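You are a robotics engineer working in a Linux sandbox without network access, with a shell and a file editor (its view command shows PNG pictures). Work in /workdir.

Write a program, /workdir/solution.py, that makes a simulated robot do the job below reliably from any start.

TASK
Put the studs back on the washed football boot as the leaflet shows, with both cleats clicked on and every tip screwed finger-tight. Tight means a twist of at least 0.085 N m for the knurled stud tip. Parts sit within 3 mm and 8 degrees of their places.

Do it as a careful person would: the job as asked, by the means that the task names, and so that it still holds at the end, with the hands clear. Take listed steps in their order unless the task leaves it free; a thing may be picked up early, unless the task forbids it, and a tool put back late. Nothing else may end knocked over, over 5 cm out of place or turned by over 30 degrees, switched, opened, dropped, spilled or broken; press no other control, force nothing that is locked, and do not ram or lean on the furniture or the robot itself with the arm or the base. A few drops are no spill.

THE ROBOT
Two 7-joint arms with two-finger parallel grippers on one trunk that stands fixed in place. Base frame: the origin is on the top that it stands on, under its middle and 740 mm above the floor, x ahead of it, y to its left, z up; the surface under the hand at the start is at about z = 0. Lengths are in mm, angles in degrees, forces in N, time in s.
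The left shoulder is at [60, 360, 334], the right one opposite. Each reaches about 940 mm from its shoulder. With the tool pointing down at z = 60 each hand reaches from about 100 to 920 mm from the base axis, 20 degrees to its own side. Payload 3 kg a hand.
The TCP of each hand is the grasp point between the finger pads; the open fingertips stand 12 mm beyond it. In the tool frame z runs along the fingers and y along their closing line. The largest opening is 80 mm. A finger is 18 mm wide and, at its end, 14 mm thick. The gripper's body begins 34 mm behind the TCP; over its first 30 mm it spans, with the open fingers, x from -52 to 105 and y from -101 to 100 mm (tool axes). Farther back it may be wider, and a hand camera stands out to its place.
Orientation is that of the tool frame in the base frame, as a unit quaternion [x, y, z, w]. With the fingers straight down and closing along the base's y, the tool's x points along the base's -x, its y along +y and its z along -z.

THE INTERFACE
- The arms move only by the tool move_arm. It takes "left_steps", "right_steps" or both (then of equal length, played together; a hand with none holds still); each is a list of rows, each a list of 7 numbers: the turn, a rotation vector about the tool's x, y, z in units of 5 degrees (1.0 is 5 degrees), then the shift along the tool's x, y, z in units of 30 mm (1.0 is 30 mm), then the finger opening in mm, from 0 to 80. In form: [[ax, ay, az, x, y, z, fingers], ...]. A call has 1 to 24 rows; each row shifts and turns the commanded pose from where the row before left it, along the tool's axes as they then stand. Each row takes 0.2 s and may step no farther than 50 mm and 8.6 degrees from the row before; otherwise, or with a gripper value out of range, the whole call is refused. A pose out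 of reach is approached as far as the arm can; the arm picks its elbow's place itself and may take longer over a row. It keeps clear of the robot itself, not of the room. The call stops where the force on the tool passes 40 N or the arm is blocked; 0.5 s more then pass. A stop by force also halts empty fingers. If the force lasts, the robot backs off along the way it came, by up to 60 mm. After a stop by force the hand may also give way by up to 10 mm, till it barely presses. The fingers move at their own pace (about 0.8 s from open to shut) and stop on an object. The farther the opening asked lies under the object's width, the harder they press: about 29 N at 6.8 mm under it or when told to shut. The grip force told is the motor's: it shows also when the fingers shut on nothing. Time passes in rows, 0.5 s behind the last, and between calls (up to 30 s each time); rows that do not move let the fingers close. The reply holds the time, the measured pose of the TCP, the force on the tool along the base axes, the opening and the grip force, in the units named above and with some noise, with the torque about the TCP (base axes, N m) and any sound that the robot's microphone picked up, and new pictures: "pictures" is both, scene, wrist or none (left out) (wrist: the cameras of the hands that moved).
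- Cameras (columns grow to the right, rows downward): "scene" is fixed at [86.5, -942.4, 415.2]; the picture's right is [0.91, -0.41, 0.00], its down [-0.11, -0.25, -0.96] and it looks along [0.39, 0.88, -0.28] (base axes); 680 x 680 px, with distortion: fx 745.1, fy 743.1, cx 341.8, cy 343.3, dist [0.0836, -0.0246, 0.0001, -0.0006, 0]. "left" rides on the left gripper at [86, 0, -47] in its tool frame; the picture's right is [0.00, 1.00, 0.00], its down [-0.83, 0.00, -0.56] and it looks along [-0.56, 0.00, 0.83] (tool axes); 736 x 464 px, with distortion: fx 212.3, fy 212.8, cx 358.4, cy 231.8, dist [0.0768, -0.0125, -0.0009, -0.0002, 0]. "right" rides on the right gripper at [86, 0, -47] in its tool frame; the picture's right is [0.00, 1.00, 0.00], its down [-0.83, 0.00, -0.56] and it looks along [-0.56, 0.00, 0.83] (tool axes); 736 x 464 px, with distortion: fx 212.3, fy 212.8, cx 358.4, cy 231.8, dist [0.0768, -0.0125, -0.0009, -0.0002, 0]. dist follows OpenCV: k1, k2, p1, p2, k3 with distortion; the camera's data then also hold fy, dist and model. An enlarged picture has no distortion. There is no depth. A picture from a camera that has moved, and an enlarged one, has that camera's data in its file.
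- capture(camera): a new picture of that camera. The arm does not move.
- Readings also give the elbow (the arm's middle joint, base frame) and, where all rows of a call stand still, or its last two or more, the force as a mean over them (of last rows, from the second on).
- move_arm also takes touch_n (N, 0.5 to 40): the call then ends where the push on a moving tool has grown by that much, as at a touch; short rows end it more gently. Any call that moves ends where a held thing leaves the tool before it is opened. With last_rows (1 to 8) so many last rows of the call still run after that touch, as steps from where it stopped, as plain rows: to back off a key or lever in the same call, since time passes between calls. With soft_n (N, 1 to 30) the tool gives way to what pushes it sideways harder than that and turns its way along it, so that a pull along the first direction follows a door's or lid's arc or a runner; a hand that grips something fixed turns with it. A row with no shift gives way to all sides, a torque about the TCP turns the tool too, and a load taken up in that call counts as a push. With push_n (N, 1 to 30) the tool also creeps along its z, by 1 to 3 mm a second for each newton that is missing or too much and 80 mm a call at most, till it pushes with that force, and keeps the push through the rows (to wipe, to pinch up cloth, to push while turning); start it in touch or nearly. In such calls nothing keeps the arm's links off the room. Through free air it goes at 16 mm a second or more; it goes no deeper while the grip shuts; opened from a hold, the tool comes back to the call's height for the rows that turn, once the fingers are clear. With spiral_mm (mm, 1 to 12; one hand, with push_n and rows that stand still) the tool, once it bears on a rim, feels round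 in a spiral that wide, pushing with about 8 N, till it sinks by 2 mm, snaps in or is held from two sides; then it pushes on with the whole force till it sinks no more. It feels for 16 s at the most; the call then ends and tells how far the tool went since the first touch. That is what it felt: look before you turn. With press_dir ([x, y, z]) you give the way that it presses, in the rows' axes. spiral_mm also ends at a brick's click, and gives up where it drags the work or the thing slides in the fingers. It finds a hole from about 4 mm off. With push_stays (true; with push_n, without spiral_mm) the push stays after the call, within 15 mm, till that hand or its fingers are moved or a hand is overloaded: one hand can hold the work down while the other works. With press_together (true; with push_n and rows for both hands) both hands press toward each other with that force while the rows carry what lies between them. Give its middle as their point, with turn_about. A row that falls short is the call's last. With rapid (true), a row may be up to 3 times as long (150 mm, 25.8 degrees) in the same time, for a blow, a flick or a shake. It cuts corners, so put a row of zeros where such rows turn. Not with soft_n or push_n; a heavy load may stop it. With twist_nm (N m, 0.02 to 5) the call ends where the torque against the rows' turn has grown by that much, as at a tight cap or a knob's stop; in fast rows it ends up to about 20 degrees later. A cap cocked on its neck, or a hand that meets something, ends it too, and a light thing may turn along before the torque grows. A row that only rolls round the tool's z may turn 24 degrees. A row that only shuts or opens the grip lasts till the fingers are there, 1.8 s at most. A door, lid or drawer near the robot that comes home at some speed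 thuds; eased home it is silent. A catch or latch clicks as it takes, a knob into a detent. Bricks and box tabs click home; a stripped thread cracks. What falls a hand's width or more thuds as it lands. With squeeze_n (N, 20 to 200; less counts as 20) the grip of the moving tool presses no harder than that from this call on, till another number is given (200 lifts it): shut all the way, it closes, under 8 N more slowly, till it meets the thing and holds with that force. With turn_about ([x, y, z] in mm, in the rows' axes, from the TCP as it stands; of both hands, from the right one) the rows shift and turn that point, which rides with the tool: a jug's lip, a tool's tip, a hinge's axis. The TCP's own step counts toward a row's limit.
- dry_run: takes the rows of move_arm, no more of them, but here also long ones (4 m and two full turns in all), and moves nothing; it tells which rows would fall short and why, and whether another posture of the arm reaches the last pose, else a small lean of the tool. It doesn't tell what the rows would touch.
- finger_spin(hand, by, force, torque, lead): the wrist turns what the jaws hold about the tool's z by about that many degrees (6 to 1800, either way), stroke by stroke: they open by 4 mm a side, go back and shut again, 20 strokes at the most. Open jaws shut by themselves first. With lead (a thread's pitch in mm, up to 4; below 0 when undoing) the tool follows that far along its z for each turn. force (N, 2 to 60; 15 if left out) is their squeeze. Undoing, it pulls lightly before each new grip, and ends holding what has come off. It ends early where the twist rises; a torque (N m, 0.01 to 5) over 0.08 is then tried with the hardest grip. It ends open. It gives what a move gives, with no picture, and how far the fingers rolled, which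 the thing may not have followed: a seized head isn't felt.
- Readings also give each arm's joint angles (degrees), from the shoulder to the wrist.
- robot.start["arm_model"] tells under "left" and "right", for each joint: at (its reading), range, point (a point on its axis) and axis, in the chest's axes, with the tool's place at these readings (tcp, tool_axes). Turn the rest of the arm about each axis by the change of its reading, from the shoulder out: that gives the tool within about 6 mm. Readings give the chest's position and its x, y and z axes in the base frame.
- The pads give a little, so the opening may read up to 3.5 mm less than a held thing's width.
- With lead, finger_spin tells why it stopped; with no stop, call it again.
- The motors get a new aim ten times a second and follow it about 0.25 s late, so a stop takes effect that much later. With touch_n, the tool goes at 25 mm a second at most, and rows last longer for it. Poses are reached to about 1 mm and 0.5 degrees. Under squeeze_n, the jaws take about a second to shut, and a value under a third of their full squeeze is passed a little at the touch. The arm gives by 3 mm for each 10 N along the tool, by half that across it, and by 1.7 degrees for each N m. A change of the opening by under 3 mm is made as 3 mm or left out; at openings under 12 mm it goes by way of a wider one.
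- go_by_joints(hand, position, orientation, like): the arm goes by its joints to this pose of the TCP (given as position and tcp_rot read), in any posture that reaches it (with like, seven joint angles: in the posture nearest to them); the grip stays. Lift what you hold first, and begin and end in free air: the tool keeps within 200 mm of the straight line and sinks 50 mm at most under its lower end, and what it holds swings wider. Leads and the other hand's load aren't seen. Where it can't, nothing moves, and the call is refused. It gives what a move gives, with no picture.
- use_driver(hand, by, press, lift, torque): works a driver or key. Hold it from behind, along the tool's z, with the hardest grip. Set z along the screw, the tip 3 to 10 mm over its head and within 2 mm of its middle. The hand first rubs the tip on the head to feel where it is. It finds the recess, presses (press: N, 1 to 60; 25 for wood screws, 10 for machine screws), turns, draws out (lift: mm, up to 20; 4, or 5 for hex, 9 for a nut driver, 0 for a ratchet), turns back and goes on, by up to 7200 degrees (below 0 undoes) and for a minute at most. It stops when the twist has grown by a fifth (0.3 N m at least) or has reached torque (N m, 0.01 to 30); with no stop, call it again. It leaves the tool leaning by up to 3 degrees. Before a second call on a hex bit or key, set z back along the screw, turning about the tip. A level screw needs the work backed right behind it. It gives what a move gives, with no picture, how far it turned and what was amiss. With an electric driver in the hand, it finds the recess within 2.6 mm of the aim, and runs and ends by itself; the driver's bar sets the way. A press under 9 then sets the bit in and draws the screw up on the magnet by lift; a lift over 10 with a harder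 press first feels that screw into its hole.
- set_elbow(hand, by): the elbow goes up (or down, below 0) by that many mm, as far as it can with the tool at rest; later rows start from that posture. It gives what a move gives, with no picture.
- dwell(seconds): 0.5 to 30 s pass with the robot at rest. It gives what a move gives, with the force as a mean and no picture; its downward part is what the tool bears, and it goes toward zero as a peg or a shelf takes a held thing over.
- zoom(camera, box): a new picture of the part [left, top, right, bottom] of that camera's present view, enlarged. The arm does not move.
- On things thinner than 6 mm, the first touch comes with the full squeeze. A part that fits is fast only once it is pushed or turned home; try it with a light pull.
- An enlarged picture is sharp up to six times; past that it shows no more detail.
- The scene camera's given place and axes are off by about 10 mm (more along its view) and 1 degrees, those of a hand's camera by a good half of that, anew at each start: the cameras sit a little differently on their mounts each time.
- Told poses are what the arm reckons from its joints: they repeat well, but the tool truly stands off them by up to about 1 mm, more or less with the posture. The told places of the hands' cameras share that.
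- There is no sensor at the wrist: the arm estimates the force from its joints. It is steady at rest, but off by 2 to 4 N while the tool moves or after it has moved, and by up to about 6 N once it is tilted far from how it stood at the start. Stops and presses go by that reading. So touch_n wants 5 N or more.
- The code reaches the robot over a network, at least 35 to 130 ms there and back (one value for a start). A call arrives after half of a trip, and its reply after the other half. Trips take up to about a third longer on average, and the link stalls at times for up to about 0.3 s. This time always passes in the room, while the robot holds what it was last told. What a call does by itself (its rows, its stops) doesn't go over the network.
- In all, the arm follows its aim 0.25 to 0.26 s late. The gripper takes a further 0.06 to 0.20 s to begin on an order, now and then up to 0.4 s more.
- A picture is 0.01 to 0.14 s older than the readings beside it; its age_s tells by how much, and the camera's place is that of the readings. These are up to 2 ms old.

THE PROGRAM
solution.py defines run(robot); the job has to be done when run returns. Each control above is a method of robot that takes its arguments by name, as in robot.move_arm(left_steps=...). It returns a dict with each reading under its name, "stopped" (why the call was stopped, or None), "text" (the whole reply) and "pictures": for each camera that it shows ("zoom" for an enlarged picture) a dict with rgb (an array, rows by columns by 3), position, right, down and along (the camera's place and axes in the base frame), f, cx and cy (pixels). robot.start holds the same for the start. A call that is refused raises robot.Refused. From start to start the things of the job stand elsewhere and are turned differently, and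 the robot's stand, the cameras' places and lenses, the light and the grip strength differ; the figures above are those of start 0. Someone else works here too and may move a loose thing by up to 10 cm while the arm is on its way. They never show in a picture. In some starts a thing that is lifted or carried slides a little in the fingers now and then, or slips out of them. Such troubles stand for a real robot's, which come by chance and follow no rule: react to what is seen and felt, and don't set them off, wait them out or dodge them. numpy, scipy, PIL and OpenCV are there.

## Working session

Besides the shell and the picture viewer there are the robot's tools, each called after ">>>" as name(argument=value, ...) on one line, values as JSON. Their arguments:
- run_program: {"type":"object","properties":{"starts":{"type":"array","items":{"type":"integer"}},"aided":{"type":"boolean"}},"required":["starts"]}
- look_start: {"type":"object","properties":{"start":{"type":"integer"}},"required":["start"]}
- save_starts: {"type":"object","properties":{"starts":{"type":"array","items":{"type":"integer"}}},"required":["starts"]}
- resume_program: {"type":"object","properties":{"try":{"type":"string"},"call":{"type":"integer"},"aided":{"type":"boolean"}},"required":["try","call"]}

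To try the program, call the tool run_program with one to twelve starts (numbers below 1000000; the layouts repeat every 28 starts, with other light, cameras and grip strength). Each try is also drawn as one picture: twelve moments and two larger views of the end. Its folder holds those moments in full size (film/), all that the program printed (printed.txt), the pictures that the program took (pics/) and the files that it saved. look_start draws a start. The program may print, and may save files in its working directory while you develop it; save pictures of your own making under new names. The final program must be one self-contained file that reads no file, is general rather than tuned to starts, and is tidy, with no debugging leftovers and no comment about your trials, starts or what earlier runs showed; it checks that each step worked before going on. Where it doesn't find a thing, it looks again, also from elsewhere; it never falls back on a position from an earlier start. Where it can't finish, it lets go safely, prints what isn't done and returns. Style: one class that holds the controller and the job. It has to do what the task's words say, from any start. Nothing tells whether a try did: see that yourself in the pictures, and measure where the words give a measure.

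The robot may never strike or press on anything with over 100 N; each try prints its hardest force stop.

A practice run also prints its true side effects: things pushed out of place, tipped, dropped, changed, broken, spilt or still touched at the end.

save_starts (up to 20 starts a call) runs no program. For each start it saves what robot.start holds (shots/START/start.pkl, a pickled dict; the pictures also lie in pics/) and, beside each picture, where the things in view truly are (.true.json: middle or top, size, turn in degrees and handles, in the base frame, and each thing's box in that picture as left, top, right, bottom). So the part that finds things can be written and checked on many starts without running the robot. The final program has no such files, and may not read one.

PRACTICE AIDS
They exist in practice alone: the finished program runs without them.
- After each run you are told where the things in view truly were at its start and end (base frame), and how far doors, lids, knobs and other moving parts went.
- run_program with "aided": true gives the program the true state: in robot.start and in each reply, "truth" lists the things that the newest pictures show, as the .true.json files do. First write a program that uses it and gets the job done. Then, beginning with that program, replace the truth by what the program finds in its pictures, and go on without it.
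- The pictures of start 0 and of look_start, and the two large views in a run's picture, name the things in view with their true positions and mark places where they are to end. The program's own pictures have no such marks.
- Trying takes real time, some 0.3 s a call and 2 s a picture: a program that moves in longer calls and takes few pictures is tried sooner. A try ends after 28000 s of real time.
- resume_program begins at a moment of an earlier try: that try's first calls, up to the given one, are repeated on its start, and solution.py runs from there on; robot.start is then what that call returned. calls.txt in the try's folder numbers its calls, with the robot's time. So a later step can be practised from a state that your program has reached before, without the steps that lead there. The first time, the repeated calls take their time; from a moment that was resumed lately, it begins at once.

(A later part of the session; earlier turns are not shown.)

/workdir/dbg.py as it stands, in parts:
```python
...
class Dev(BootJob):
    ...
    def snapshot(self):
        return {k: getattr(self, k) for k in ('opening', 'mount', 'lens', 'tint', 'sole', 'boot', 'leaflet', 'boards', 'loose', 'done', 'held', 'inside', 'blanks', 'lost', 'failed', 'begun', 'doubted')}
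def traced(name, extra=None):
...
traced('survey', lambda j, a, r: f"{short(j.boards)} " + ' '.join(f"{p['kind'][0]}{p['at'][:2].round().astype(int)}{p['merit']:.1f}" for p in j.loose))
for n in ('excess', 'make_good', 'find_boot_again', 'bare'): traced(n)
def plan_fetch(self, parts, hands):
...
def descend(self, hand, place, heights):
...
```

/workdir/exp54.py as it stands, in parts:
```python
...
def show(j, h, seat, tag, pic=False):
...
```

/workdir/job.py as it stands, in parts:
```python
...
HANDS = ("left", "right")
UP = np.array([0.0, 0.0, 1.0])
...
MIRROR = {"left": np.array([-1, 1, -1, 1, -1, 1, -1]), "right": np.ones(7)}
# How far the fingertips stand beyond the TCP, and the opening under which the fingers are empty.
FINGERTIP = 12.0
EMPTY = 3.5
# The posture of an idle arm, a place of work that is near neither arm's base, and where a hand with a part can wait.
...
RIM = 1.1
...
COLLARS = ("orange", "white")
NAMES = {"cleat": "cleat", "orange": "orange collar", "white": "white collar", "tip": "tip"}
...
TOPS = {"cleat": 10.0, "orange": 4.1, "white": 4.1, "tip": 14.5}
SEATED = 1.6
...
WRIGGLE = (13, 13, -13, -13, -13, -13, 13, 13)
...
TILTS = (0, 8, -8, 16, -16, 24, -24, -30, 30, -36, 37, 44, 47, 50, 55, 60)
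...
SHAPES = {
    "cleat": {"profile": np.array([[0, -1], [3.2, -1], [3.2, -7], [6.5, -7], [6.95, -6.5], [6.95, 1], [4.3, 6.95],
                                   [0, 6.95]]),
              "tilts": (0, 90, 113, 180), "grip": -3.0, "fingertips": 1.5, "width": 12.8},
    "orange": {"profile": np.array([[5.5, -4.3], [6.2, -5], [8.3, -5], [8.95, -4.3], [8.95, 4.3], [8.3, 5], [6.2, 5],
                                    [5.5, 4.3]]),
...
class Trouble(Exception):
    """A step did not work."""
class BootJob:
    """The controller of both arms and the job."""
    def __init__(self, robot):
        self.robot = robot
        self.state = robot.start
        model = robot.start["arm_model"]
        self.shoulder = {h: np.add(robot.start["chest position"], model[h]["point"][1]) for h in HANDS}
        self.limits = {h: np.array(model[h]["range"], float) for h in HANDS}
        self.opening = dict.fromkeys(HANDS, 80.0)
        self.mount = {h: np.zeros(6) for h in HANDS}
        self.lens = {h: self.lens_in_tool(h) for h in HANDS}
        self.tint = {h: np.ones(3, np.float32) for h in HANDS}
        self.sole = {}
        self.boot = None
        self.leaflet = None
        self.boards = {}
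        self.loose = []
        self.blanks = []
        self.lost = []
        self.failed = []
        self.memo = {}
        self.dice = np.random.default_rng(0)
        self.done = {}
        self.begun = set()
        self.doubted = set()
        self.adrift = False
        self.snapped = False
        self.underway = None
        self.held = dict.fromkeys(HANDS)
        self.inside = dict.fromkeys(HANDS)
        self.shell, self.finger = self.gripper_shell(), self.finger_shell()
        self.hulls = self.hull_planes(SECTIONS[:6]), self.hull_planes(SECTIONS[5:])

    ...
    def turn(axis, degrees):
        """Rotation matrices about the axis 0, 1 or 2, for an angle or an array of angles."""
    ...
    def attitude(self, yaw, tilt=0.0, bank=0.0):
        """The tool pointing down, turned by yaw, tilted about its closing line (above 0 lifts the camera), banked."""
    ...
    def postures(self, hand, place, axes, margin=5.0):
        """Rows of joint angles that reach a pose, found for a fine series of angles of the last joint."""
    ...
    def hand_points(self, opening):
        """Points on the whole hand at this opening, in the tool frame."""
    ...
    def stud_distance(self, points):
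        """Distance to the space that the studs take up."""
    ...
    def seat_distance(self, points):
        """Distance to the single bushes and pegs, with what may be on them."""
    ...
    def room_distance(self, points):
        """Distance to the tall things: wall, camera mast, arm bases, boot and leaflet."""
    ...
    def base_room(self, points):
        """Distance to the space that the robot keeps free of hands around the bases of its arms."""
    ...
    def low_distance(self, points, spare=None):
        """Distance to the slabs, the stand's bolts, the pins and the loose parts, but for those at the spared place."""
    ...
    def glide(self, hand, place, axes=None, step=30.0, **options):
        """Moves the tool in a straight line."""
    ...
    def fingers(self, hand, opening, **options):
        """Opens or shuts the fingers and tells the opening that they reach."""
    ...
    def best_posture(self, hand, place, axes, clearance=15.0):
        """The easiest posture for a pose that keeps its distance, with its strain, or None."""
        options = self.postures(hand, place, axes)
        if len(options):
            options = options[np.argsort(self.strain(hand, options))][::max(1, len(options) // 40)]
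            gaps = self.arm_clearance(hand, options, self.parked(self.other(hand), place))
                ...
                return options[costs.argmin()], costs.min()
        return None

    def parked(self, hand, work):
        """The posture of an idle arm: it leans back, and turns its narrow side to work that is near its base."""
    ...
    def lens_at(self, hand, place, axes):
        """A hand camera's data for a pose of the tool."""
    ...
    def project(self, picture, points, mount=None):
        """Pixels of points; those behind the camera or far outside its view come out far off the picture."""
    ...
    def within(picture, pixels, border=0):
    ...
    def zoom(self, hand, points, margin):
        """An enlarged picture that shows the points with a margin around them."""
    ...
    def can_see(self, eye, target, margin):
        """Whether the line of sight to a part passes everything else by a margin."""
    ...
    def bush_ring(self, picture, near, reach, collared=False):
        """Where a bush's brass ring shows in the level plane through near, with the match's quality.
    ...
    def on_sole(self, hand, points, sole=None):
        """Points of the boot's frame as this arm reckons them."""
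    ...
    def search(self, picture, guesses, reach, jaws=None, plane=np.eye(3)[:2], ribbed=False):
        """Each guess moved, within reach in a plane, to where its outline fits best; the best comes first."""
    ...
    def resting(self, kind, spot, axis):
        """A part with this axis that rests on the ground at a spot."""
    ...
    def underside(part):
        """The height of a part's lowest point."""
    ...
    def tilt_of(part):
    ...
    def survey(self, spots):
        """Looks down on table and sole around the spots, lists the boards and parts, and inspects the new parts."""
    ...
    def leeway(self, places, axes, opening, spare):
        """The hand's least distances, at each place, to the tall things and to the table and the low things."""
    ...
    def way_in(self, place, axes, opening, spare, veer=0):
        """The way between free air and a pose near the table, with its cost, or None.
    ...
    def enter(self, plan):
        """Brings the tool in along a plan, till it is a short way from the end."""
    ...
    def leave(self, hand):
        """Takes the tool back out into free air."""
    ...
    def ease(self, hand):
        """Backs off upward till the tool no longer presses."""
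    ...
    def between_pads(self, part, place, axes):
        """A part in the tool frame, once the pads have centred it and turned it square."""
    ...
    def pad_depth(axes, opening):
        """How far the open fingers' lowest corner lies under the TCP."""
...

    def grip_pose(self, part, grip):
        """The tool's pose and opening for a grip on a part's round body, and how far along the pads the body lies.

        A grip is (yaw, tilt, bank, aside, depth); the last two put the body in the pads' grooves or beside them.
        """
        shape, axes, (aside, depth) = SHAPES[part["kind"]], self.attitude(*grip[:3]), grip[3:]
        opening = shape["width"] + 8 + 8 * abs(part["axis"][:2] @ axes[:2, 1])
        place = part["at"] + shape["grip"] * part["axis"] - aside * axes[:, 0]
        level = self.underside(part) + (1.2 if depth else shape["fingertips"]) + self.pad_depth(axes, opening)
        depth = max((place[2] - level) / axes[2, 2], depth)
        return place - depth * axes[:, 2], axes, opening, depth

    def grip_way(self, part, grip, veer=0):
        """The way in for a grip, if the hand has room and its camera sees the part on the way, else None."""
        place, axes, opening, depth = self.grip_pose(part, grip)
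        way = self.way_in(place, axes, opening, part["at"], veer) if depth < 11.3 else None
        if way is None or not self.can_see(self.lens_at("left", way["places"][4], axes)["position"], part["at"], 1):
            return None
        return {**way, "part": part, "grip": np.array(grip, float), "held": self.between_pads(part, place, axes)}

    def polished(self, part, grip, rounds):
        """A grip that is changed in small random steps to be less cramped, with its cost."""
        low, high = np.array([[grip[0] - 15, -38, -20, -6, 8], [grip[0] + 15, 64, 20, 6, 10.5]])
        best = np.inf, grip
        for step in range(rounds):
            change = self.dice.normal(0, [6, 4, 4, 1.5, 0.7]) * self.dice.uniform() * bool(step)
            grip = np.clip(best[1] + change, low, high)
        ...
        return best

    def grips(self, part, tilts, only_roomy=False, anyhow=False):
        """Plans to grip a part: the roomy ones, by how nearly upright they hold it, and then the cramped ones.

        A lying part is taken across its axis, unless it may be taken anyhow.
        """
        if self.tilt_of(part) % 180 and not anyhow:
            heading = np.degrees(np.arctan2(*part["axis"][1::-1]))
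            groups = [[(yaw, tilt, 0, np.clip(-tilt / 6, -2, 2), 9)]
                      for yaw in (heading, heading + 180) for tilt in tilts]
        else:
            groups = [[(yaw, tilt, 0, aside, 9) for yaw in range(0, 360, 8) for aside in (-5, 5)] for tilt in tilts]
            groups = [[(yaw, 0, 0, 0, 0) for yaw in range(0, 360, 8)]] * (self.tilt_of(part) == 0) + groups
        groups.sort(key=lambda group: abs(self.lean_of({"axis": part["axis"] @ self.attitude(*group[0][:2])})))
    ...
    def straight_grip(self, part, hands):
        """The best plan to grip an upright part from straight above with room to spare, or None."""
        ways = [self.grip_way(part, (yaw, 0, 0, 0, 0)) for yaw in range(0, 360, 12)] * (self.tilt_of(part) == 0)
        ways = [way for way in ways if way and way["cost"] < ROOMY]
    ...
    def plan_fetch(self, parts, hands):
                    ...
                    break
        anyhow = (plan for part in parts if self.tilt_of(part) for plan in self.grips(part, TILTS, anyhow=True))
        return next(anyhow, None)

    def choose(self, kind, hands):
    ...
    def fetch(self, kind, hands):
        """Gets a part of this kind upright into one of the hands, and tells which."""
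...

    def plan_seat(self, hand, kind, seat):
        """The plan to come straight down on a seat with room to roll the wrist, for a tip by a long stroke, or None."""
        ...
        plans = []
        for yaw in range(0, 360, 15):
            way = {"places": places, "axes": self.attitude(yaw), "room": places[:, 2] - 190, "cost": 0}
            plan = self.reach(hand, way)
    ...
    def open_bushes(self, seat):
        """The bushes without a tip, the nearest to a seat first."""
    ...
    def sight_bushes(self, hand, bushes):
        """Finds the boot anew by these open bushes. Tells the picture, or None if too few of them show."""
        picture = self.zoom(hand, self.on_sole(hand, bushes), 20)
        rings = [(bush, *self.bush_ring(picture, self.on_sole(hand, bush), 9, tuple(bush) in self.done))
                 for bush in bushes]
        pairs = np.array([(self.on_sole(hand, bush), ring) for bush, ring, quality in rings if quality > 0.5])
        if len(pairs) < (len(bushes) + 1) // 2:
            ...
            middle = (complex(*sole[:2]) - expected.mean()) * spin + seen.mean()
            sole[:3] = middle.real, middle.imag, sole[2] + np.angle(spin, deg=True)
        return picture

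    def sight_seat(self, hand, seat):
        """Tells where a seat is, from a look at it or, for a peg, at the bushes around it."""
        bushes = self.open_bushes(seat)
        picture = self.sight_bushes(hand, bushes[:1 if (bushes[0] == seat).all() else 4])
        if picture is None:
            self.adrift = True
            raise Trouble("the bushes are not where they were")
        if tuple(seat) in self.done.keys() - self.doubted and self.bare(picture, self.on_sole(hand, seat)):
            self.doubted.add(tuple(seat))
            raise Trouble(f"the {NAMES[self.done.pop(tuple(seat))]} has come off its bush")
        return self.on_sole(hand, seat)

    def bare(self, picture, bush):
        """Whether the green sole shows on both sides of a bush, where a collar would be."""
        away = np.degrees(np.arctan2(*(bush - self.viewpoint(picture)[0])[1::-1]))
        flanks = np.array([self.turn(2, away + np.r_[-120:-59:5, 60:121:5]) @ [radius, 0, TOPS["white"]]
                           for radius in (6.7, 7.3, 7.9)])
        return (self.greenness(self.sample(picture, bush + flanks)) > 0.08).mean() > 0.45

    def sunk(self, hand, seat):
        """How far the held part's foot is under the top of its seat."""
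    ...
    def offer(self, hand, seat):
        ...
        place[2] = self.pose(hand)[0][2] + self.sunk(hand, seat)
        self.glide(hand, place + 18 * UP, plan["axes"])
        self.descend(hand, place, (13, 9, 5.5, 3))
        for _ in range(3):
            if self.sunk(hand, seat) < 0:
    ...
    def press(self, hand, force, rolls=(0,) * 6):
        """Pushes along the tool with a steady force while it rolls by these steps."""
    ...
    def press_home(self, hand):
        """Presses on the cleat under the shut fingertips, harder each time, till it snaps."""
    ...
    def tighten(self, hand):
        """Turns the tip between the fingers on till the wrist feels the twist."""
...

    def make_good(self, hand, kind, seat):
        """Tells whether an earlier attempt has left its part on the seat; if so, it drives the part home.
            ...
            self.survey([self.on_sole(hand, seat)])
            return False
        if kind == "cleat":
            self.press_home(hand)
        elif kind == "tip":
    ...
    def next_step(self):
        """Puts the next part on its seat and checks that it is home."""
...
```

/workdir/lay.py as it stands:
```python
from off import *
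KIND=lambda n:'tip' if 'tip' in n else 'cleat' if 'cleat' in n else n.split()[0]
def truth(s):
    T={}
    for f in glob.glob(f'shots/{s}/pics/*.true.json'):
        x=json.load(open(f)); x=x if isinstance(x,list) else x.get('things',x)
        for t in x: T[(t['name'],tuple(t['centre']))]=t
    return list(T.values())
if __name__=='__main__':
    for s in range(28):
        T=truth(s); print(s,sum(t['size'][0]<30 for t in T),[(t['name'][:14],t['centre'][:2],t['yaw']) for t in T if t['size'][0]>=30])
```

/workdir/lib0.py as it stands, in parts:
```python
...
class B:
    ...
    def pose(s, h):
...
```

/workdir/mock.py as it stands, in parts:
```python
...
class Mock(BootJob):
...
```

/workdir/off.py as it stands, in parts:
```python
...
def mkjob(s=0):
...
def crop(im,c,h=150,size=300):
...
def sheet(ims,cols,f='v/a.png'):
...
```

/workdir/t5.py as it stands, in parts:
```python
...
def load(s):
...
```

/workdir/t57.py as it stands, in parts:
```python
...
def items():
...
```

```bash
cd /workdir && cat > ed.py <<'EOF'
s=open('job.py').read()
def rep(a,b,n=1):
    global s
    assert s.count(a)==n,(s.count(a),a)
    s=s.replace(a,b)
def between(a,b,new):
    global s
    assert s.count(a)==1 and s.count(b)==1,(s.count(a),s.count(b))
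    s=s[:s.index(a)]+new+s[s.index(b):]
def save():
    open('job.py','w').write(s)
    print([i+1 for i,l in enumerate(s.split('\n')) if len(l)>120], s.count('\n'))
EOF
cat > /tmp/ed20.py <<'EOF'
exec(open('ed.py').read())
rep('''        self.doubted = set()
''','')
between('''    def sight_seat(self''','''    def sunk(self''','''    def sight_seat(self, hand, seat):
        """Tells where a seat is, from a look at it or, for a peg, at the bushes around it. Its collar has to show."""
        bushes = self.open_bushes(seat)
        self.adrift = not self.sight_bushes(hand, bushes[:1 if (bushes[0] == seat).all() else 4])
        if tuple(seat) in self.done and (self.adrift or not self.collar_shows(hand, self.done[tuple(seat)], seat)):
            raise Trouble(f"the {NAMES[self.done.pop(tuple(seat))]} does not show on its bush")
        if self.adrift:
            raise Trouble("the bushes are not where they were")
        return self.on_sole(hand, seat)

    def collar_shows(self, hand, kind, seat):
        """Looks whether a collar sits squarely on this bush."""
        middle = self.on_sole(hand, seat) + (TOPS[kind] - 1 - SHAPES[kind]["profile"][:, 1].max()) * UP
        collar, = self.search(self.zoom(hand, middle, 20), [{"kind": kind, "at": middle, "axis": UP}], 2.0)
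        return collar["fit"] > 0.52

''')
rep('''"""Finds the boot anew by these open bushes. Tells the picture, or None if too few of them show."""''',
    '''"""Finds the boot anew by these open bushes, and tells whether enough of them showed."""''')
rep('''// 2:
            return None
        expected''','''// 2:
            return False
        expected''')
rep('''np.angle(spin, deg=True)
        return picture
''','''np.angle(spin, deg=True)
        return True
''')
save()
EOF
python /tmp/ed20.py; cat t86.py; cat exp53.py | head -60; cat exp54.py | head -40
```

```text
[] 1878
from t84 import *
def fit(pic,bush,kind):
    part={'kind':kind,'at':bush+(TOPS[kind]-1-SHAPES[kind]['profile'][:,1].max())*UP,'axis':UP}
    g=j.search(pic,[part],2.0)[0]
    return g['fit'],j.refine(j.cut_out(pic,bush,20,8),g,np.diag([1,1,.5]))['fit']
def go2(r):
    p=L(r[0]); p['rgb']=p['rgb'].astype('f4'); j.mount=p['mount']; j.boot=p['sole'][p['args'][0]][:3]; j.boards={}
    return fit(p,p['result'],r[1])
if __name__=='__main__':
    R_=L('/tmp/collars.pkl')
    from multiprocessing import Pool
    with Pool(2) as P: F=np.array(P.map(go2,R_))
    for kind in COLLARS:
        for on in (True,False):
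            A=F[[r[1]==kind and r[2]==on for r in R_]]; print(kind,on,len(A),np.percentile(A,[0,2,50,98,100],axis=0).T.tolist().__repr__()[:0],np.percentile(A,[0,2,50,98,100],axis=0).T.ravel())
    j.mount={h:np.zeros(6) for h in HANDS}; j.boot=np.array([900.,0,0]); j.boards={}
    for run,n,u,v,W in ((223,970,216,733-582,466),(223,988,1162-932,719-582,466),(223,1040,694-466,1600-1455,466),(222,865,521-350,335-219,350),(222,882,882-700,328-219,350),(222,945,525-350,991-876,350),(222,776,174,339-219,350),
                        (198,937,884-700,104,350),(198,991,525-350,321-219,350),(198,1044,180,553-438,350),(198,1202,1226-1050,553-438,350),(198,1307,527-350,775-657,350),(198,1450,1227-1050,773-657,350)):
        p=loadpic(f'runs/054_start{run}/pics/{n}_zoom.png','left'); s=736/W
        ray=p['along']+p['right']*(u*s-p['cx'])/p['f']+p['down']*(v*s-p['cy'])/p['f']; b=p['position']+ray*(146.5-p['position'][2])/ray[2]
        print(run,n,np.round(fit(p,b,'white'),2),np.round(feats(j,p,b,'white'),2))
STEPS[:] = [('tip', s) for s in BUSHES]
class Exp(Dev):
    n = 0
    def sight_seat(self, hand, seat):
        return super().sight_seat(hand, seat) + self.off
    def seek(self, hand, wag):
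        place, axes = self.pose(hand)
        ring = [(place + self.turn(2, 30 * k) @ [1.5, 0, -1], axes @ self.turn(2, wag * (-1) ** k)) for k in range(14)]
        self.sweep(hand, ring + [(place - UP, axes)])
    def screw_in(self, hand, seat):
        plan = self.inside[hand]
        rng = np.random.default_rng(int(self.state['clock'] * 10))
        self.off = self.turn(2, rng.uniform(0, 360)) @ [1.8, 0, 0]
        method = 'ABC'[(self.n + int(abs(self.robot.start['right_position'][1]))) % 3]; self.n += 1
        out = f"{method} {hand[0]} off{self.off @ plan['axes']}"
        try:
            self.offer(hand, seat)
            level = self.pose(hand)[0][2] + self.sunk(hand, seat)
            def sunk(): return f" {level - self.pose(hand)[0][2]:.1f}"
            out += ' touch' + sunk()
            if method != 'A' and self.sunk(hand, seat) < 0:
                self.seek(hand, 4 * (method == 'C')); out += ' seek' + sunk()
                self.feel_down(hand, level - 10); out += sunk()
            self.held[hand] = None
            self.glide(hand, self.pose(hand)[0] - UP)
            strokes = int(np.ceil(900 / plan["stroke"]))
            for stroke in range(1, strokes + 1):
                self.roll(hand, 900 / strokes, PITCH)
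                if stroke == 1: out += ' rolled' + sunk() + f" F{self.state[hand + '_ft_force'][2]} w{self.state[hand + '_width']}"
                lv = self.on_sole(hand, seat)[2] + RIM + 19.3 - PITCH * 2.5 * stroke / strokes
                place = np.r_[self.pose(hand)[0][:2], lv]
                self.fingers(hand, 19)
                self.roll(hand, -900 / strokes)
                self.settle(hand, place, plan["axes"])
                if stroke < strokes and abs(self.fingers(hand, 0) - SHAPES["tip"]["width"]) > 2:
                    raise Trouble(f"FELL{stroke}")
            self.fingers(hand, 21)
            self.glide(hand, self.pose(hand)[0] + 6 * UP)
            out += f" ex{self.excess(hand, 'tip', seat):.1f}"
        except Trouble as t:
            out += f' {t}'
            if self.held[hand]: self.log('RES', out); raise
        self.log('RES', out)
    def next_step(self):
        kind, seat = self.pending()[0]
        plans = {hand: self.plan_seat(hand, kind, seat) for hand in self.sole}
        hands = sorted(filter(plans.get, plans), key=lambda hand: plans[hand]["cost"])
        hand = self.fetch(kind, hands)
        self.enter(self.plan_seat(hand, kind, seat))
        self.screw_in(hand, seat)
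        self.done[tuple(seat)], self.underway = kind, None
        self.leave(hand)
    def persist(self, step, *arguments):
        for _ in range(3):
            try:
                self.recover(); return step(*arguments)
            except (Trouble, self.robot.Refused) as t: self.log('again', t)
        raise Trouble('enough')
    def inspect(self, part):
        if part['kind'] == 'tip' and part.get('merit', 0) < 1.0: return
CASES = {811: ('047', 165, 5, 'left', 1, [0.7, 0.4, 11.0]), 1479: ('043', 102, 10, 'right', 2, [0, 0.7, 10.8]),
         1917: ('042', 63, 10, 'right', 2, [-0.2, -0.4, 11.1])}
def setup(robot):
    key = min(CASES, key=lambda k: abs(k - robot.start['clock']))
    run_, start, snap, h, b, at = CASES[key]
    j = resumed(robot, run_, start, snap)
    seat = BUSHES[b]
    j.opening[h] = 0.0
    j.held[h] = {'kind': 'tip', 'at': np.array(at, float), 'axis': np.array([0, 0, -1.0])}
    j.inside = dict.fromkeys(HANDS)
    plan = j.plan_seat(h, 'tip', seat)
    plan['axes'] = j.pose(h)[1]
    j.inside[h] = plan
    return j, h, seat, plan
def show(j, h, seat, tag, pic=False):
    p, ax = j.pose(h)
    r = j.robot.capture(camera=h)
    T = r.get('truth', [])
    tip = min((t for t in T if 'tip' in t['name']), key=lambda t: np.linalg.norm(np.array(t['centre']) - p), default=None)
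    boot = next((t for t in T if 'boot' in t['name']), None)
    print(tag, p, 'F', np.array(j.state[h + '_ft_force']), 'w', j.state[h + '_width'], 'j7', j.joints(h)[6],
          'tip', tip and (tip['centre'], tip['tilt'], tip['yaw']), 'boot', boot and (boot['centre'], boot['yaw']))
    if pic: j.zoom(h, j.on_sole(h, seat) + 5 * UP, 16)
def run(robot):
    CASES[770] = CASES.pop(811)
    j, h, seat, plan = setup(robot)
    show(j, h, seat, 'start')
    print('sight', j.sight_seat(h, seat))
    place = np.array([211.0, -60.2, 170.0])
    j.glide(h, place + 18 * UP); show(j, h, seat, '18')
    for k in (13, 9, 5.5, 3):
        j.descend(h, place, [k]); show(j, h, seat, k)
    j.feel_down(h, 160); show(j, h, seat, 'felt', True)
```

```bash
cd /workdir && for s in 197 221; do echo == $s; cat runs/054_start$s/printed.txt | head -20; wc -l runs/054_start$s/calls.txt; grep -n "finger_spin" runs/054_start$s/calls.txt | cut -c1-80 | head -20;  grep -n -i "left the\|leaves\|slip" runs/054_start$s/calls.txt | cut -c1-220 | head; done; sed -n 700,703p runs/054_start197/calls.txt | cut -c1-300; ls runs/047_start165 | grep -v "^k"; grep -n "fell\|RAISED\|again" runs/047_start165/log.txt | head
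```

```text
== 197
Trying again: the tip slipped out of the fingers
Trying again: there is no free way for the left arm
Trying again: the cleat slipped out of the fingers
Trying again: the tip slipped out of the fingers
Trying again: no tip is to be found within reach
Trying again: no tip is to be found within reach
Trying again: no tip is to be found within reach
Trying again: no tip is to be found within reach
Trying again: no tip is to be found within reach
Trying again: no tip is to be found within reach
Trying again: no tip is to be found within reach
Giving up: no tip is to be found within reach
Not fitted: tip
2575 runs/054_start197/calls.txt
646:646 1191.4 s finger_spin
647:647 1217.0 s finger_spin
708:708 1326.9 s finger_spin
709:709 1352.5 s finger_spin
918:918 1670.2 s finger_spin
919:919 1697.7 s finger_spin
1009:1009 1867.4 s finger_spin
1010:1010 1893.0 s finger_spin
1091:1091 2049.0 s finger_spin
1092:1092 2074.6 s finger_spin
== 221
Trying again: the cleat slipped out of the fingers
Trying again: the white collar slipped out of the fingers
Trying again: the white collar slipped out of the fingers
Trying again: the tip slipped out of the fingers
Trying again: no tip is to be found within reach
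Trying again: no tip is to be found within reach
Trying again: no tip is to be found within reach
Trying again: no tip is to be found within reach
Trying again: no tip is to be found within reach
Trying again: no tip is to be found within reach
Trying again: no tip is to be found within reach
Giving up: no tip is to be found within reach
Not fitted: tip
2903 runs/054_start221/calls.txt
561:561 1230.3 s finger_spin
562:562 1254.6 s finger_spin
621:621 1387.2 s finger_spin
622:622 1411.6 s finger_spin
1080:1080 2488.3 s finger_spin
1081:1081 2513.1 s finger_spin
1166:1166 2712.5 s finger_spin
1167:1167 2738.1 s finger_spin
1374:1374 3148.5 s finger_spin
1375:1375 3164.6 s finger_spin
700 1296.6 s move_arm
701 1297.8 s move_arm
702 1300.4 s move_arm
703 1301.6 s move_arm
calls.txt
film.png
log.txt
printed.txt
s00.pkl
s01.pkl
s02.pkl
s03.pkl
s04.pkl
s05.pkl
s06.pkl
s07.pkl
s08.pkl
s09.pkl
s10.pkl
s11.pkl
s12.pkl
s13.pkl
solution.py
start.pkl
95:832   screw_in RAISED Trouble('the tip does not stand in its bush') p[211.3 -62.  168.7] F[-0.7  1.1 -1.3] w0.0 g22.0
96:832  next_step RAISED Trouble('the tip does not stand in its bush') 
247:2249  next_step RAISED Trouble('no tip is to be found within reach') 
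270:2509  next_step RAISED Trouble('no tip is to be found within reach') 
293:2778  next_step RAISED Trouble('no tip is to be found within reach') 
315:3028  next_step RAISED Trouble('no tip is to be found within reach') 
337:3286  next_step RAISED Trouble('no tip is to be found within reach') 
361:3542  next_step RAISED Trouble('no tip is to be found within reach') 
387:3882  next_step RAISED Trouble('no tip is to be found within reach') 
410:4146  next_step RAISED Trouble('no tip is to be found within reach') 
```

```bash
cd /workdir && cat > /tmp/ed21.py <<'EOF'
exec(open('ed.py').read())
# begun is noted when the part goes down
rep('''            hand = self.fetch(kind, hands)
            self.begun.add((kind, *seat))
''','''            hand = self.fetch(kind, hands)
''')
rep('''        self.glide(hand, place + 18 * UP, plan["axes"])
''','''        self.glide(hand, place + 18 * UP, plan["axes"])
        self.begun.add((kind, *seat))
''')
rep('''        rings = [(bush, *self.bush_ring(picture, self.on_sole(hand, bush), 9, tuple(bush) in self.done))
                 for bush in bushes]
''','''        collared = {step[1:] for step in self.begun}
        rings = [(bush, *self.bush_ring(picture, self.on_sole(hand, bush), 9, tuple(bush) in collared))
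                 for bush in bushes]
''')
rep('''    def plan_seat(self, hand, kind, seat):''','''    def plan_seat(self, hand, kind, seat, yaws=range(0, 360, 15)):''')
rep('''        for yaw in range(0, 360, 15):
            way = {"places"''','''        for yaw in yaws:
            way = {"places"''')
between('''    def make_good(self''','''    def next_step(self''','''    def pinch(self, hand, kind, seat):
        """Centres a collar that lies askew on its bush, across and along the boot, so that it drops over the bush."""
        for yaw in self.boot[2] + np.array([90, 0]):
            plan = self.plan_seat(hand, kind, seat, (yaw, yaw + 180))
            if plan:
                self.leave(hand)
                self.fingers(hand, 40 if kind == "white" else 34)
                self.enter(plan)
                self.descend(hand, plan["places"][0], (20, 12, 7, 3, 0))
                self.fingers(hand, 18)
                self.fingers(hand, 26)

    def reseat(self, hand, kind, seat, excess):
        """Eases down the collar that was felt at a bush, and looks whether it is on the bush or only beside it."""
        if excess > SEATED:
            self.pinch(hand, kind, seat)
            self.excess(hand, kind, seat)
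        self.press(hand, 8, WRIGGLE)
        self.ease(hand)
        self.glide(hand, self.inside[hand]["places"][4])
        return self.sight_bushes(hand, seat[None]) and self.collar_shows(hand, kind, seat)

    def make_good(self, hand, kind, seat):
        """Tells whether an earlier attempt has left its part on the seat; if so, it drives the part home."""
        self.fingers(hand, 0)
        self.enter(self.plan_seat(hand, kind, seat))
        if len(self.open_bushes(seat)) > 2:
            self.sight_bushes(hand, self.open_bushes(seat)[1:5])
        excess = self.excess(hand, kind, seat)
        if excess < -SEATED or kind in COLLARS and not self.reseat(hand, kind, seat, excess):
            self.begun.remove((kind, *seat))
            self.leave(hand)
            self.survey([self.on_sole(hand, seat)])
            return False
        if kind == "cleat":
            self.press_home(hand)
        if kind == "tip":
            self.glide(hand, self.pose(hand)[0] + 3 * UP)
            self.fingers(hand, 21)
            self.descend(hand, self.on_sole(hand, seat) + (RIM + 16.3 + excess) * UP, (8, 5, 2.5, 0))
            self.tighten(hand)
        return True

''')
save()
EOF
python /tmp/ed21.py; sed -i "s/'find_boot_again', 'bare')/'find_boot_again', 'collar_shows', 'pinch', 'reseat', 'sight_bushes')/; s/, 'doubted')/)/" dbg.py; grep -c doubted dbg.py; python - <<'EOF'
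import pickle,numpy as np
for f in ('probesB','probesF','probesR'):
    d=pickle.load(open(f'/workdir/{f}.pkl','rb')); print(f,type(d),len(d), str(d[0] if isinstance(d,list) else list(d.items())[0])[:400])
EOF
ls runs/039*; cat exp35.py | head -40
```

```text
[] 1895
0
probesB <class 'list'> 1200 {'hand': 'left', 'name': 'own', 'poses': [(array([235.73527499, 104.58607233,  20.        ]), array([[ 1.24003572e-01, -9.92281772e-01, -1.51860577e-17],
       [-9.92281772e-01, -1.24003572e-01,  1.21519470e-16],
       [-1.22464680e-16,  0.00000000e+00, -1.00000000e+00]])), (array([230.07284676, 112.82845709,  20.        ]), array([[ 1.24003572e-01, -9.92281772e-01, -1.51860577e-17],
       [-9.
probesF <class 'list'> 592 {'name': 'oth', 'w': 21, 'tilt': np.int64(35), 'd': np.float64(28.800288671557738), 'pt': array([ 97.54161341, -15.72039108, 109.00386816]), 'tp': array([ 95.0079807 ,  14.        , -49.45300381]), 'rel': array([[240.28053095, -14.70758045,  49.95176446],
       [233.57266457, -16.25000655,  40.12193993],
       [226.86479819, -17.79243266,  30.2921154 ],
       ...,
       [160.25797268, -53.1170
probesR <class 'list'> 721 ('own', np.float64(28.151848772803614), nan, 0, array([  78.49761804, -123.4254193 ,   33.        ]), array([-9. , 10.5, 12. ]), np.float64(45.0))
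runs/039_start0:
calls.txt
film.png
log.txt
printed.txt
probes.pkl
solution.py

runs/039_start1:
calls.txt
film.png
log.txt
printed.txt
probes.pkl
solution.py

runs/039_start2:
calls.txt
film.png
log.txt
printed.txt
probes.pkl
solution.py

runs/039_start3:
calls.txt
film.png
log.txt
printed.txt
probes.pkl
solution.py
def rows_to(j, h, poses, w):
    here, now = j.pose(h); rows = []
    for place, axes in poses:
        rows.append([*Rotation.from_matrix(now.T @ axes).as_rotvec(degrees=True) / 5, *now.T @ (place - here) / 30, w]); here, now = place, axes
    return np.array(rows).tolist()
def probes(robot, n):
    j = Dev(robot); d = pickle.load(open('/workdir/db.pkl', 'rb'))[n]; j.boot, j.leaflet = d['boot'], d['leaflet']
    h = HANDS[n % 2]; o = j.other(h); dice = np.random.default_rng(n); out = []
    j.fingers(h, 21)
    name = ('oth', 'own')[n // 2]
    c = {'own': j.shoulder[h], 'oth': j.shoulder[o]}[name] * [1, 1, 0]
    for phi0 in list(range(-20, 101, 10)) * 4:
        for _ in range(60):
            phi = -np.sign(c[1]) * phi0
            tilt = dice.choice([45, 45, 35, -30, -20]); yaw = phi + dice.uniform(-50, 50) + 180 * (tilt < 0)
            ax = j.attitude(yaw, tilt)
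            if ax[:2, 2] @ (j.turn(2, phi) @ [1, 0, 0])[:2] > 0: ax = j.attitude(yaw + 180, tilt)
            post = j.best_posture(h, c + j.turn(2, phi) @ [200, 0, 230], ax)
            if post and post[1] < 4 and j.free_air(h, post[0])[0] > 10: break
        else: continue
        try: j.park(o, c + j.turn(2, phi) @ [200, 0, 0]); j.travel(h, post[0])
        except Trouble: continue
        for z, dphi, w in ((14, -3, 21), (14, 3, 21), (14, 3, 70), (32, 0, 21)):
            u = j.turn(2, phi + dphi) @ [1, 0, 0]
            poses = [(c + r * u + z * UP, ax) for r in np.linspace(200, 68, 23)]
            r = robot.dry_run(**{f'{h}_steps': rows_to(j, h, poses, w)})
            out.append(dict(hand=h, name=name, poses=poses, text=r['text'], joints=j.joints(h), other=j.joints(o), w=w, tilt=tilt))
    pickle.dump(out, open('probes.pkl', 'wb')); print(len(out))
def run(robot):
    for n in (0, 1, 2, 3):
        if np.allclose(pickle.load(open(f'/workdir/shots/{n}/start.pkl', 'rb'))['right_position'], robot.start['right_position'], atol=.3): return probes(robot, n)
```

```bash
cd /workdir; grep -n "def pinch\|def reseat\|def collar_shows\|offset" job.py; cat > /tmp/ed22.py <<'EOF'
exec(open('ed.py').read())
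between('''    def grip_pose(self''','''    def polished(self''','''    def grip_pose(self, part, grip):
        """The tool's pose and opening for a grip on a part's round body, and how far along the pads the body lies.

        A grip is (yaw, tilt, bank, aside, depth, rake). Aside and depth put the body in the pads' grooves or beside
        them. With a rake, from -1 to 1, the fingers open wider, and one of them sweeps the part in as they shut.
        """
        shape, axes, (aside, depth, rake) = SHAPES[part["kind"]], self.attitude(*grip[:3]), grip[3:]
        opening = shape["width"] + 8 + 8 * abs(part["axis"][:2] @ axes[:2, 1])
        place = part["at"] + shape["grip"] * part["axis"] - axes @ [aside, rake * (WIDEST - opening) / 2, 0]
        opening += abs(rake) * (WIDEST - opening)
        level = self.underside(part) + (1.2 if depth else shape["fingertips"]) + self.pad_depth(axes, opening)
        depth = max((place[2] - level) / axes[2, 2], depth)
        return place - depth * axes[:, 2], axes, opening, depth

    def grip_way(self, part, grip, veer=0):
        """The way in for a grip, if the hand has room, also to shut, and its camera sees the part, else None."""
        place, axes, opening, depth = self.grip_pose(part, grip)
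        way = self.way_in(place, axes, opening, part["at"], veer) if depth < 11.3 else None
        if way is None or not self.can_see(self.lens_at("left", way["places"][4], axes)["position"], part["at"], 1):
            return None
        if any(self.leeway(place[None], axes, width, part["at"])[1] < 0 for width in np.arange(opening - 20, 15, -20)):
            return None
        return {**way, "part": part, "grip": np.array(grip, float), "held": self.between_pads(part, place, axes)}

''')
rep('''        low, high = np.array([[grip[0] - 15, -38, -20, -6, 8], [grip[0] + 15, 64, 20, 6, 10.5]])
''','''        low, high = np.array([[grip[0] - 15, -38, -20, -6, 8, -1], [grip[0] + 15, 64, 20, 6, 10.5, 1]])
''')
rep('''[6, 4, 4, 1.5, 0.7]) *''','''[6, 4, 4, 1.5, 0.7, abs(grip[5]) / 5]) *''')
rep('''    def grips(self, part, tilts, only_roomy=False, anyhow=False):''','''    def grips(self, part, tilts, only_roomy=False, rakes=()):''')
rep('''        A lying part is taken across its axis, unless it may be taken anyhow.
''','''        A lying part is taken across its axis, unless rakes are given: with these it may be taken anyhow.
''')
rep('''% 180 and not anyhow:''','''% 180 and not rakes:''')
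rep('''np.clip(-tilt / 6, -2, 2), 9)]''','''np.clip(-tilt / 6, -2, 2), 9, 0)]''')
rep('''            groups = [[(yaw, tilt, 0, aside, 9) for yaw in range(0, 360, 8) for aside in (-5, 5)] for tilt in tilts]
            groups = [[(yaw, 0, 0, 0, 0) for''','''            groups = [list(itertools.product(range(0, 360, 8), [tilt], [0], (-5, 5), [9], rakes or [0]))
                      for tilt in tilts]
            groups = [[(yaw, 0, 0, 0, 0, 0) for''')
rep('''self.grip_way(part, (yaw, 0, 0, 0, 0))''','''self.grip_way(part, (yaw, 0, 0, 0, 0, 0))''')
rep('''        anyhow = (plan for part in parts if self.tilt_of(part) for plan in self.grips(part, TILTS, anyhow=True))
        return next(anyhow, None)
''','''        anyhow = (plan for rakes in ([0], [-1, 1]) for part in parts for plan in self.grips(part, TILTS, rakes=rakes))
        return next(anyhow, None)
''')
rep('''# How far the fingertips stand beyond the TCP, and the opening under which the fingers are empty.
FINGERTIP = 12.0
''','''# How far the fingertips stand beyond the TCP, the widest opening, and the opening under which the fingers are empty.
FINGERTIP = 12.0
WIDEST = 80.0
''')
rep('''dict.fromkeys(HANDS, 80.0)''','''dict.fromkeys(HANDS, WIDEST)''')
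save()
EOF
python /tmp/ed22.py
cat > t90.py <<'EOF'
from mock import *
FING=float(os.environ.get('FING',0))
def distances(self, points, spare=None):
    low = np.full(points.shape[:-1], 30.0)
    near = (points[..., 2] < 50) | (self.stud_distance(points) < 30)
    low[near] = self.low_distance(points[near], spare)
    b=self.base_room(points); b[:,len(self.shell):]+=FING
    return np.min([self.room_distance(points), b, self.seat_distance(points), low], axis=2)
if FING: BootJob.distances=distances
def go(c):
    n,x,y,t,h=c
    j=Mock(n); p={**j.resting('tip',np.array([x,y,0.]),j.turn(2,h)@j.turn(1,t)@UP),'merit':2.}
    j.loose=[p]; out=[]
    for rakes in ([0],[-1,1]):
        t0=time.time(); b=next(j.grips(p,TILTS,rakes=rakes),None)
        out.append((b and (b['hand'][0],b['grip'].round(1).tolist(),round(b['cost'],1)),round(time.time()-t0)))
    return c,out
from multiprocessing import Pool
if __name__=='__main__':
  with Pool(2) as P:
    for r in P.imap(go,[(25,107,-203,90,0),(25,107,-203,90,100),(25,44,260,90,0),(25,44,260,90,80),(1,60+98*.6,-360+98*.8,90,30),(1,60+90*.6,-360+90*.8,90,30)]): print(r,flush=True)
EOF
python t90.py; FING=20 python t90.py
```

```text
20:# The arms: link offsets in each link's own axes, and the signs that mirror the left arm's joints.
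277:        return (np.stack([origin + axes[link] @ offset for origin, link, offset, _ in layout], axis=1),
670:            offsets = balls - ends[:, None]
671:            shares = np.clip(np.einsum("nki,ni->nk", offsets, sight) / (sight ** 2).sum(1, keepdims=True), 0, 0.9)
672:            gaps.append((np.linalg.norm(offsets - shares[..., None] * sight[:, None], axis=-1) - radii).min(1))
973:        offsets = np.stack(np.indices(steepness.shape)[::-1], axis=-1) - self.project(picture, part["at"])
974:        radius = np.linalg.norm(offsets, axis=-1) / self.scale_at(picture, part["at"])
1660:    def collar_shows(self, hand, kind, seat):
1781:    def pinch(self, hand, kind, seat):
1793:    def reseat(self, hand, kind, seat, excess):
[] 1901
((25, 107, -203, 90, 0), [(None, 16), (None, 21)])
((25, 107, -203, 90, 100), [(None, 16), (None, 21)])
((25, 44, 260, 90, 0), [(None, 13), (None, 18)])
((25, 44, 260, 90, 80), [(None, 13), (None, 18)])
((1, 118.8, -281.6, 90, 30), [(None, 15), (None, 20)])
((1, 114.0, -288.0, 90, 30), [(None, 14), (None, 25)])
((25, 107, -203, 90, 0), [(None, 18), (None, 23)])
((25, 107, -203, 90, 100), [(None, 17), (None, 23)])
((25, 44, 260, 90, 0), [(None, 14), (None, 19)])
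((25, 44, 260, 90, 80), [(None, 16), (None, 18)])
((1, 118.8, -281.6, 90, 30), [(None, 13), (('r', [16.6, 51.3, 3.7, -5.2, 9.7, -1.0], np.float64(31.0)), 18)])
((1, 114.0, -288.0, 90, 30), [(None, 14), (None, 18)])
```

```bash
cd /workdir; cat > t91.py <<'EOF'
from t90 import *
def go(c):
    n,x,y,t,h=c
    j=Mock(n); p={**j.resting('tip',np.array([x,y,0.]),j.turn(2,h)@j.turn(1,t)@UP),'merit':2.}
    j.loose=[p]; res=[]; out=[f'{c} boot {j.boot} {j.boards}']
    for yaw in range(0,360,30):
        for tilt in (-30,10,50):
          for rake in (-1,1):
            c,g=j.polished(p,np.array([yaw,tilt,0,0,9.,rake]),300); res.append((c,g))
    for c,g in sorted(res,key=lambda x:x[0])[:6]:
        pl,ax,op,d=j.grip_pose(p,g); P=j.hand_points(op)@ax.T+pl; n=len(j.shell)
        D=j.distances(P[None],p['at'])[:,0]; b=j.base_room(P); k=b[:n].argmin()
        w=j.grip_way(p,g); out.append(f"{c:.1f} {g.round(1)} d{d:.1f} {D.round()} shell{b[:n].min():.0f}@{j.shell[k].round()} fing{b[n:].min():.0f} way{bool(w)} {[ (j.best_posture(h,pl,ax,8) or [0,None])[1] for h in HANDS]} {[len(j.postures(h,pl,ax)) for h in HANDS]}")
    return '\n'.join(out)
with Pool(2) as P:
    for r in P.imap(go,[(25,107,-203,90,0),(25,44,260,90,0),(1,60+98*.6,-360+98*.8,90,30),(1,60+90*.6,-360+90*.8,90,30)]): print(r,flush=True)
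EOF
FING=20 python t91.py
```

```text
(25, 107, -203, 90, 0) boot [ 190. -150.    0.] {'peg board': array([190., 171., -74.]), 'block': array([ 220., -400.,  -90.])}
24.3 [118.   50.4   0.   -1.    8.5  -1. ] d10.8 [ 0. -3. 26. 11.] shell-3@[  7. 102. -34.] fing-17 wayTrue [None, None] [135, 106]
27.8 [135.   52.5 -13.2  -6.    9.7  -0.8] d11.0 [ 2. -1. 29.  1.] shell-1@[-20. 102. -34.] fing-16 wayFalse [None, None] [132, 107]
138.4 [305.7 -34.6   1.9  -0.1   9.4   1. ] d10.9 [ -7. -10.  26.  16.] shell-10@[   7. -102.  -34.] fing-24 wayFalse [None, np.float64(7.108338304491298)] [346, 7]
143.5 [345.   -9.2   2.5   0.3   8.8  -1. ] d11.0 [ -6. -10.  13.   0.] shell-10@[  -7. -102.  -34.] fing18 wayFalse [None, np.float64(4.705915559444872)] [87, 139]
148.2 [-14.2  -5.    2.4  -5.9  10.4  -1. ] d10.9 [ -6. -10.  11.   8.] shell-10@[  -7. -102.  -34.] fing16 wayFalse [None, np.float64(4.7422880857091485)] [88, 107]
166.7 [315.4 -35.1   6.4   2.9  10.2   0.7] d11.0 [ -8. -10.  28.  16.] shell-10@[  20. -102.  -34.] fing-9 wayFalse [None, np.float64(6.28601376771778)] [335, 9]
(25, 44, 260, 90, 0) boot [ 190. -150.    0.] {'peg board': array([190., 171., -74.]), 'block': array([ 220., -400.,  -90.])}
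35.9 [296.7  51.6  -1.4  -4.4  10.5   1. ] d10.5 [ 23.  -4. 177.  11.] shell-4@[ 95.  14. -49.] fing-24 wayFalse [np.float64(1.9750966080334598), np.float64(5.0894803260544235)] [105, 143]
40.7 [300.1  50.1  -0.1  -0.7   9.1   1. ] d11.2 [ 25.  -4. 174.   9.] shell-4@[ 95.  14. -49.] fing-24 wayFalse [np.float64(1.9492159022521227), np.float64(4.231505674900889)] [66, 183]
49.8 [111.9 -34.3  -0.1  -1.2   8.4  -1. ] d10.8 [ 75.  -6. 194.  18.] shell-6@[-53. -17. -45.] fing-22 wayFalse [None, np.float64(3.63847654950836)] [13, 332]
56.9 [112.2 -34.6  -0.7  -0.8   8.2  -1. ] d10.9 [ 76.  -7. 193.  18.] shell-7@[-20. -75. -34.] fing-23 wayFalse [None, np.float64(3.636965876013136)] [14, 347]
88.2 [102.5 -34.3  -0.2  -1.2   8.5  -1. ] d10.8 [ 64.  -9. 200.  16.] shell-9@[-53. -17. -45.] fing-23 wayFalse [None, np.float64(3.929683335470309)] [2, 251]
97.8 [104.9 -34.2  -0.5  -1.6   9.3  -1. ] d11.2 [ 66.  -8. 198.  15.] shell-8@[-53. -17. -45.] fing-21 wayFalse [None, np.float64(3.973170611638102)] [6, 273]
(1, 118.8, -281.6, 90, 30) boot [240.  50.   0.] {'peg board': array([ 367.,  340., -114.]), 'block': array([ 270., -200.,  -90.])}
31.4 [15.4 50.3  0.6 -1.6  8.2 -1. ] d11.0 [42. -4. 87.  9.] shell-4@[ 95. -14. -49.] fing-23 wayFalse [None, np.float64(1.7630424100168716)] [87, 95]
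32.1 [15.  50.9  1.7 -2.8  8.3 -1. ] d11.0 [41. -4. 87.  9.] shell-4@[ 95. -14. -49.] fing-24 wayTrue [None, np.float64(1.656593301930978)] [86, 104]
35.5 [15.  50.1  2.6 -4.  10.5 -1. ] d11.0 [40. -4. 86. 12.] shell-4@[ 95. -14. -49.] fing-24 wayFalse [None, np.float64(1.842374810754725)] [93, 93]
52.9 [17.3 50.4  1.9 -3.2  8.  -0.9] d10.8 [41. -6. 88. 11.] shell-6@[ 95. -14. -49.] fing-23 wayFalse [None, np.float64(1.7793105935852283)] [91, 99]
75.6 [263.1 -34.   -0.   -1.4  10.4  -1. ] d10.8 [ 75.  -8. 109.   9.] shell-8@[  -7. -102.  -34.] fing-21 wayFalse [np.float64(2.534178660713957), None] [322, 21]
84.5 [84.9 50.8 -1.7 -2.5  8.6  1. ] d11.3 [49. -7. 99.  2.] shell-7@[ 95.  14. -49.] fing-22 wayFalse [None, None] [125, 103]
(1, 114.0, -288.0, 90, 30) boot [240.  50.   0.] {'peg board': array([ 367.,  340., -114.]), 'block': array([ 270., -200.,  -90.])}
202.6 [15.4 50.3  0.6 -1.6  8.2 -1. ] d11.0 [ 49. -12.  94.  12.] shell-12@[ 95. -14. -49.] fing-31 wayFalse [None, np.float64(2.1891071949592167)] [85, 77]
236.3 [15.  51.1  2.9 -4.3 10.3 -1. ] d11.0 [ 47. -12.  93.  13.] shell-11@[ 95. -14. -49.] fing-32 wayFalse [None, np.float64(2.008479860881107)] [88, 85]
459.2 [87.3 50.1  0.1 -0.9  8.1  1. ] d10.9 [ 58. -15. 103.   3.] shell-15@[ 95.  14. -49.] fing-31 wayFalse [None, None] [122, 57]
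637.7 [263.4 -34.3   1.    1.2   8.3  -1. ] d10.6 [ 84. -16. 118.  12.] shell-16@[-53. -17. -45.] fing-31 wayFalse [np.float64(1.9817029295583484), None] [362, 30]
767.2 [263.8 -34.3  -1.2  -1.2  10.2  -1. ] d11.4 [ 81. -16. 115.  14.] shell-16@[-53. -17. -45.] fing-29 wayFalse [np.float64(2.6915260644284946), None] [308, 33]
806.4 [75.  52.6 -0.  -5.1 10.2  1. ] d10.2 [ 60. -18. 111.   4.] shell-18@[ 95.  14. -49.] fing-28 wayFalse [None, None] [164, 101]
```

```bash
cd /workdir && python - <<'EOF'
from off import *
ims=[]
for n in range(28):
    j=mkjob(n); p=dict(j.robot.start['pictures']['scene']); p['hand']='left'
    for h in HANDS:
        c=j.shoulder[h]*[1,1,0]
        px=j.project(p,c); d=np.linalg.norm(p['position']-c)
        if j.within(p,px,60) and d<900:
            ring=lambda r: np.array([c+j.turn(2,a)@[r,0,0] for a in range(0,360,15)])
            s=130*p['f']/d
            im=crop(np.clip(p['rgb'][...,::-1]*1.2,0,255).astype('uint8'),px,s,380)
            for r,col in ((70,(0,255,255)),(103,(0,0,255))):
                for q in (j.project(p,ring(r))-px)*190/s+190: cv2.circle(im,tuple(q.astype(int)),1,col,-1)
            ims.append((d,im))
ims.sort(key=lambda x:x[0]); print(len(ims),[round(d) for d,_ in ims])
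sheet([i for _,i in ims[::max(1,len(ims)//6)][:6]],3)
EOF
```

```text
0 []Traceback (most recent call last):
  File "<stdin>", line 16, in <module>
  File "/workdir/off.py", line 17, in sheet
    cv2.imwrite(f,np.vstack([np.hstack(ims[i:i+cols]) for i in range(0,len(ims),cols)]))
                  ~~~~~~~~~^^^^^^^^^^^^^^^^^^^^^^^^^^^^^^^^^^^^^^^^^^^^^^^^^^^^^^^^^^^^
    return _nx.concatenate(arrs, 0, dtype=dtype, casting=casting)
           ~~~~~~~~~~~~~~~^^^^^^^^^^^^^^^^^^^^^^^^^^^^^^^^^^^^^^^
ValueError: need at least one array to concatenate
```

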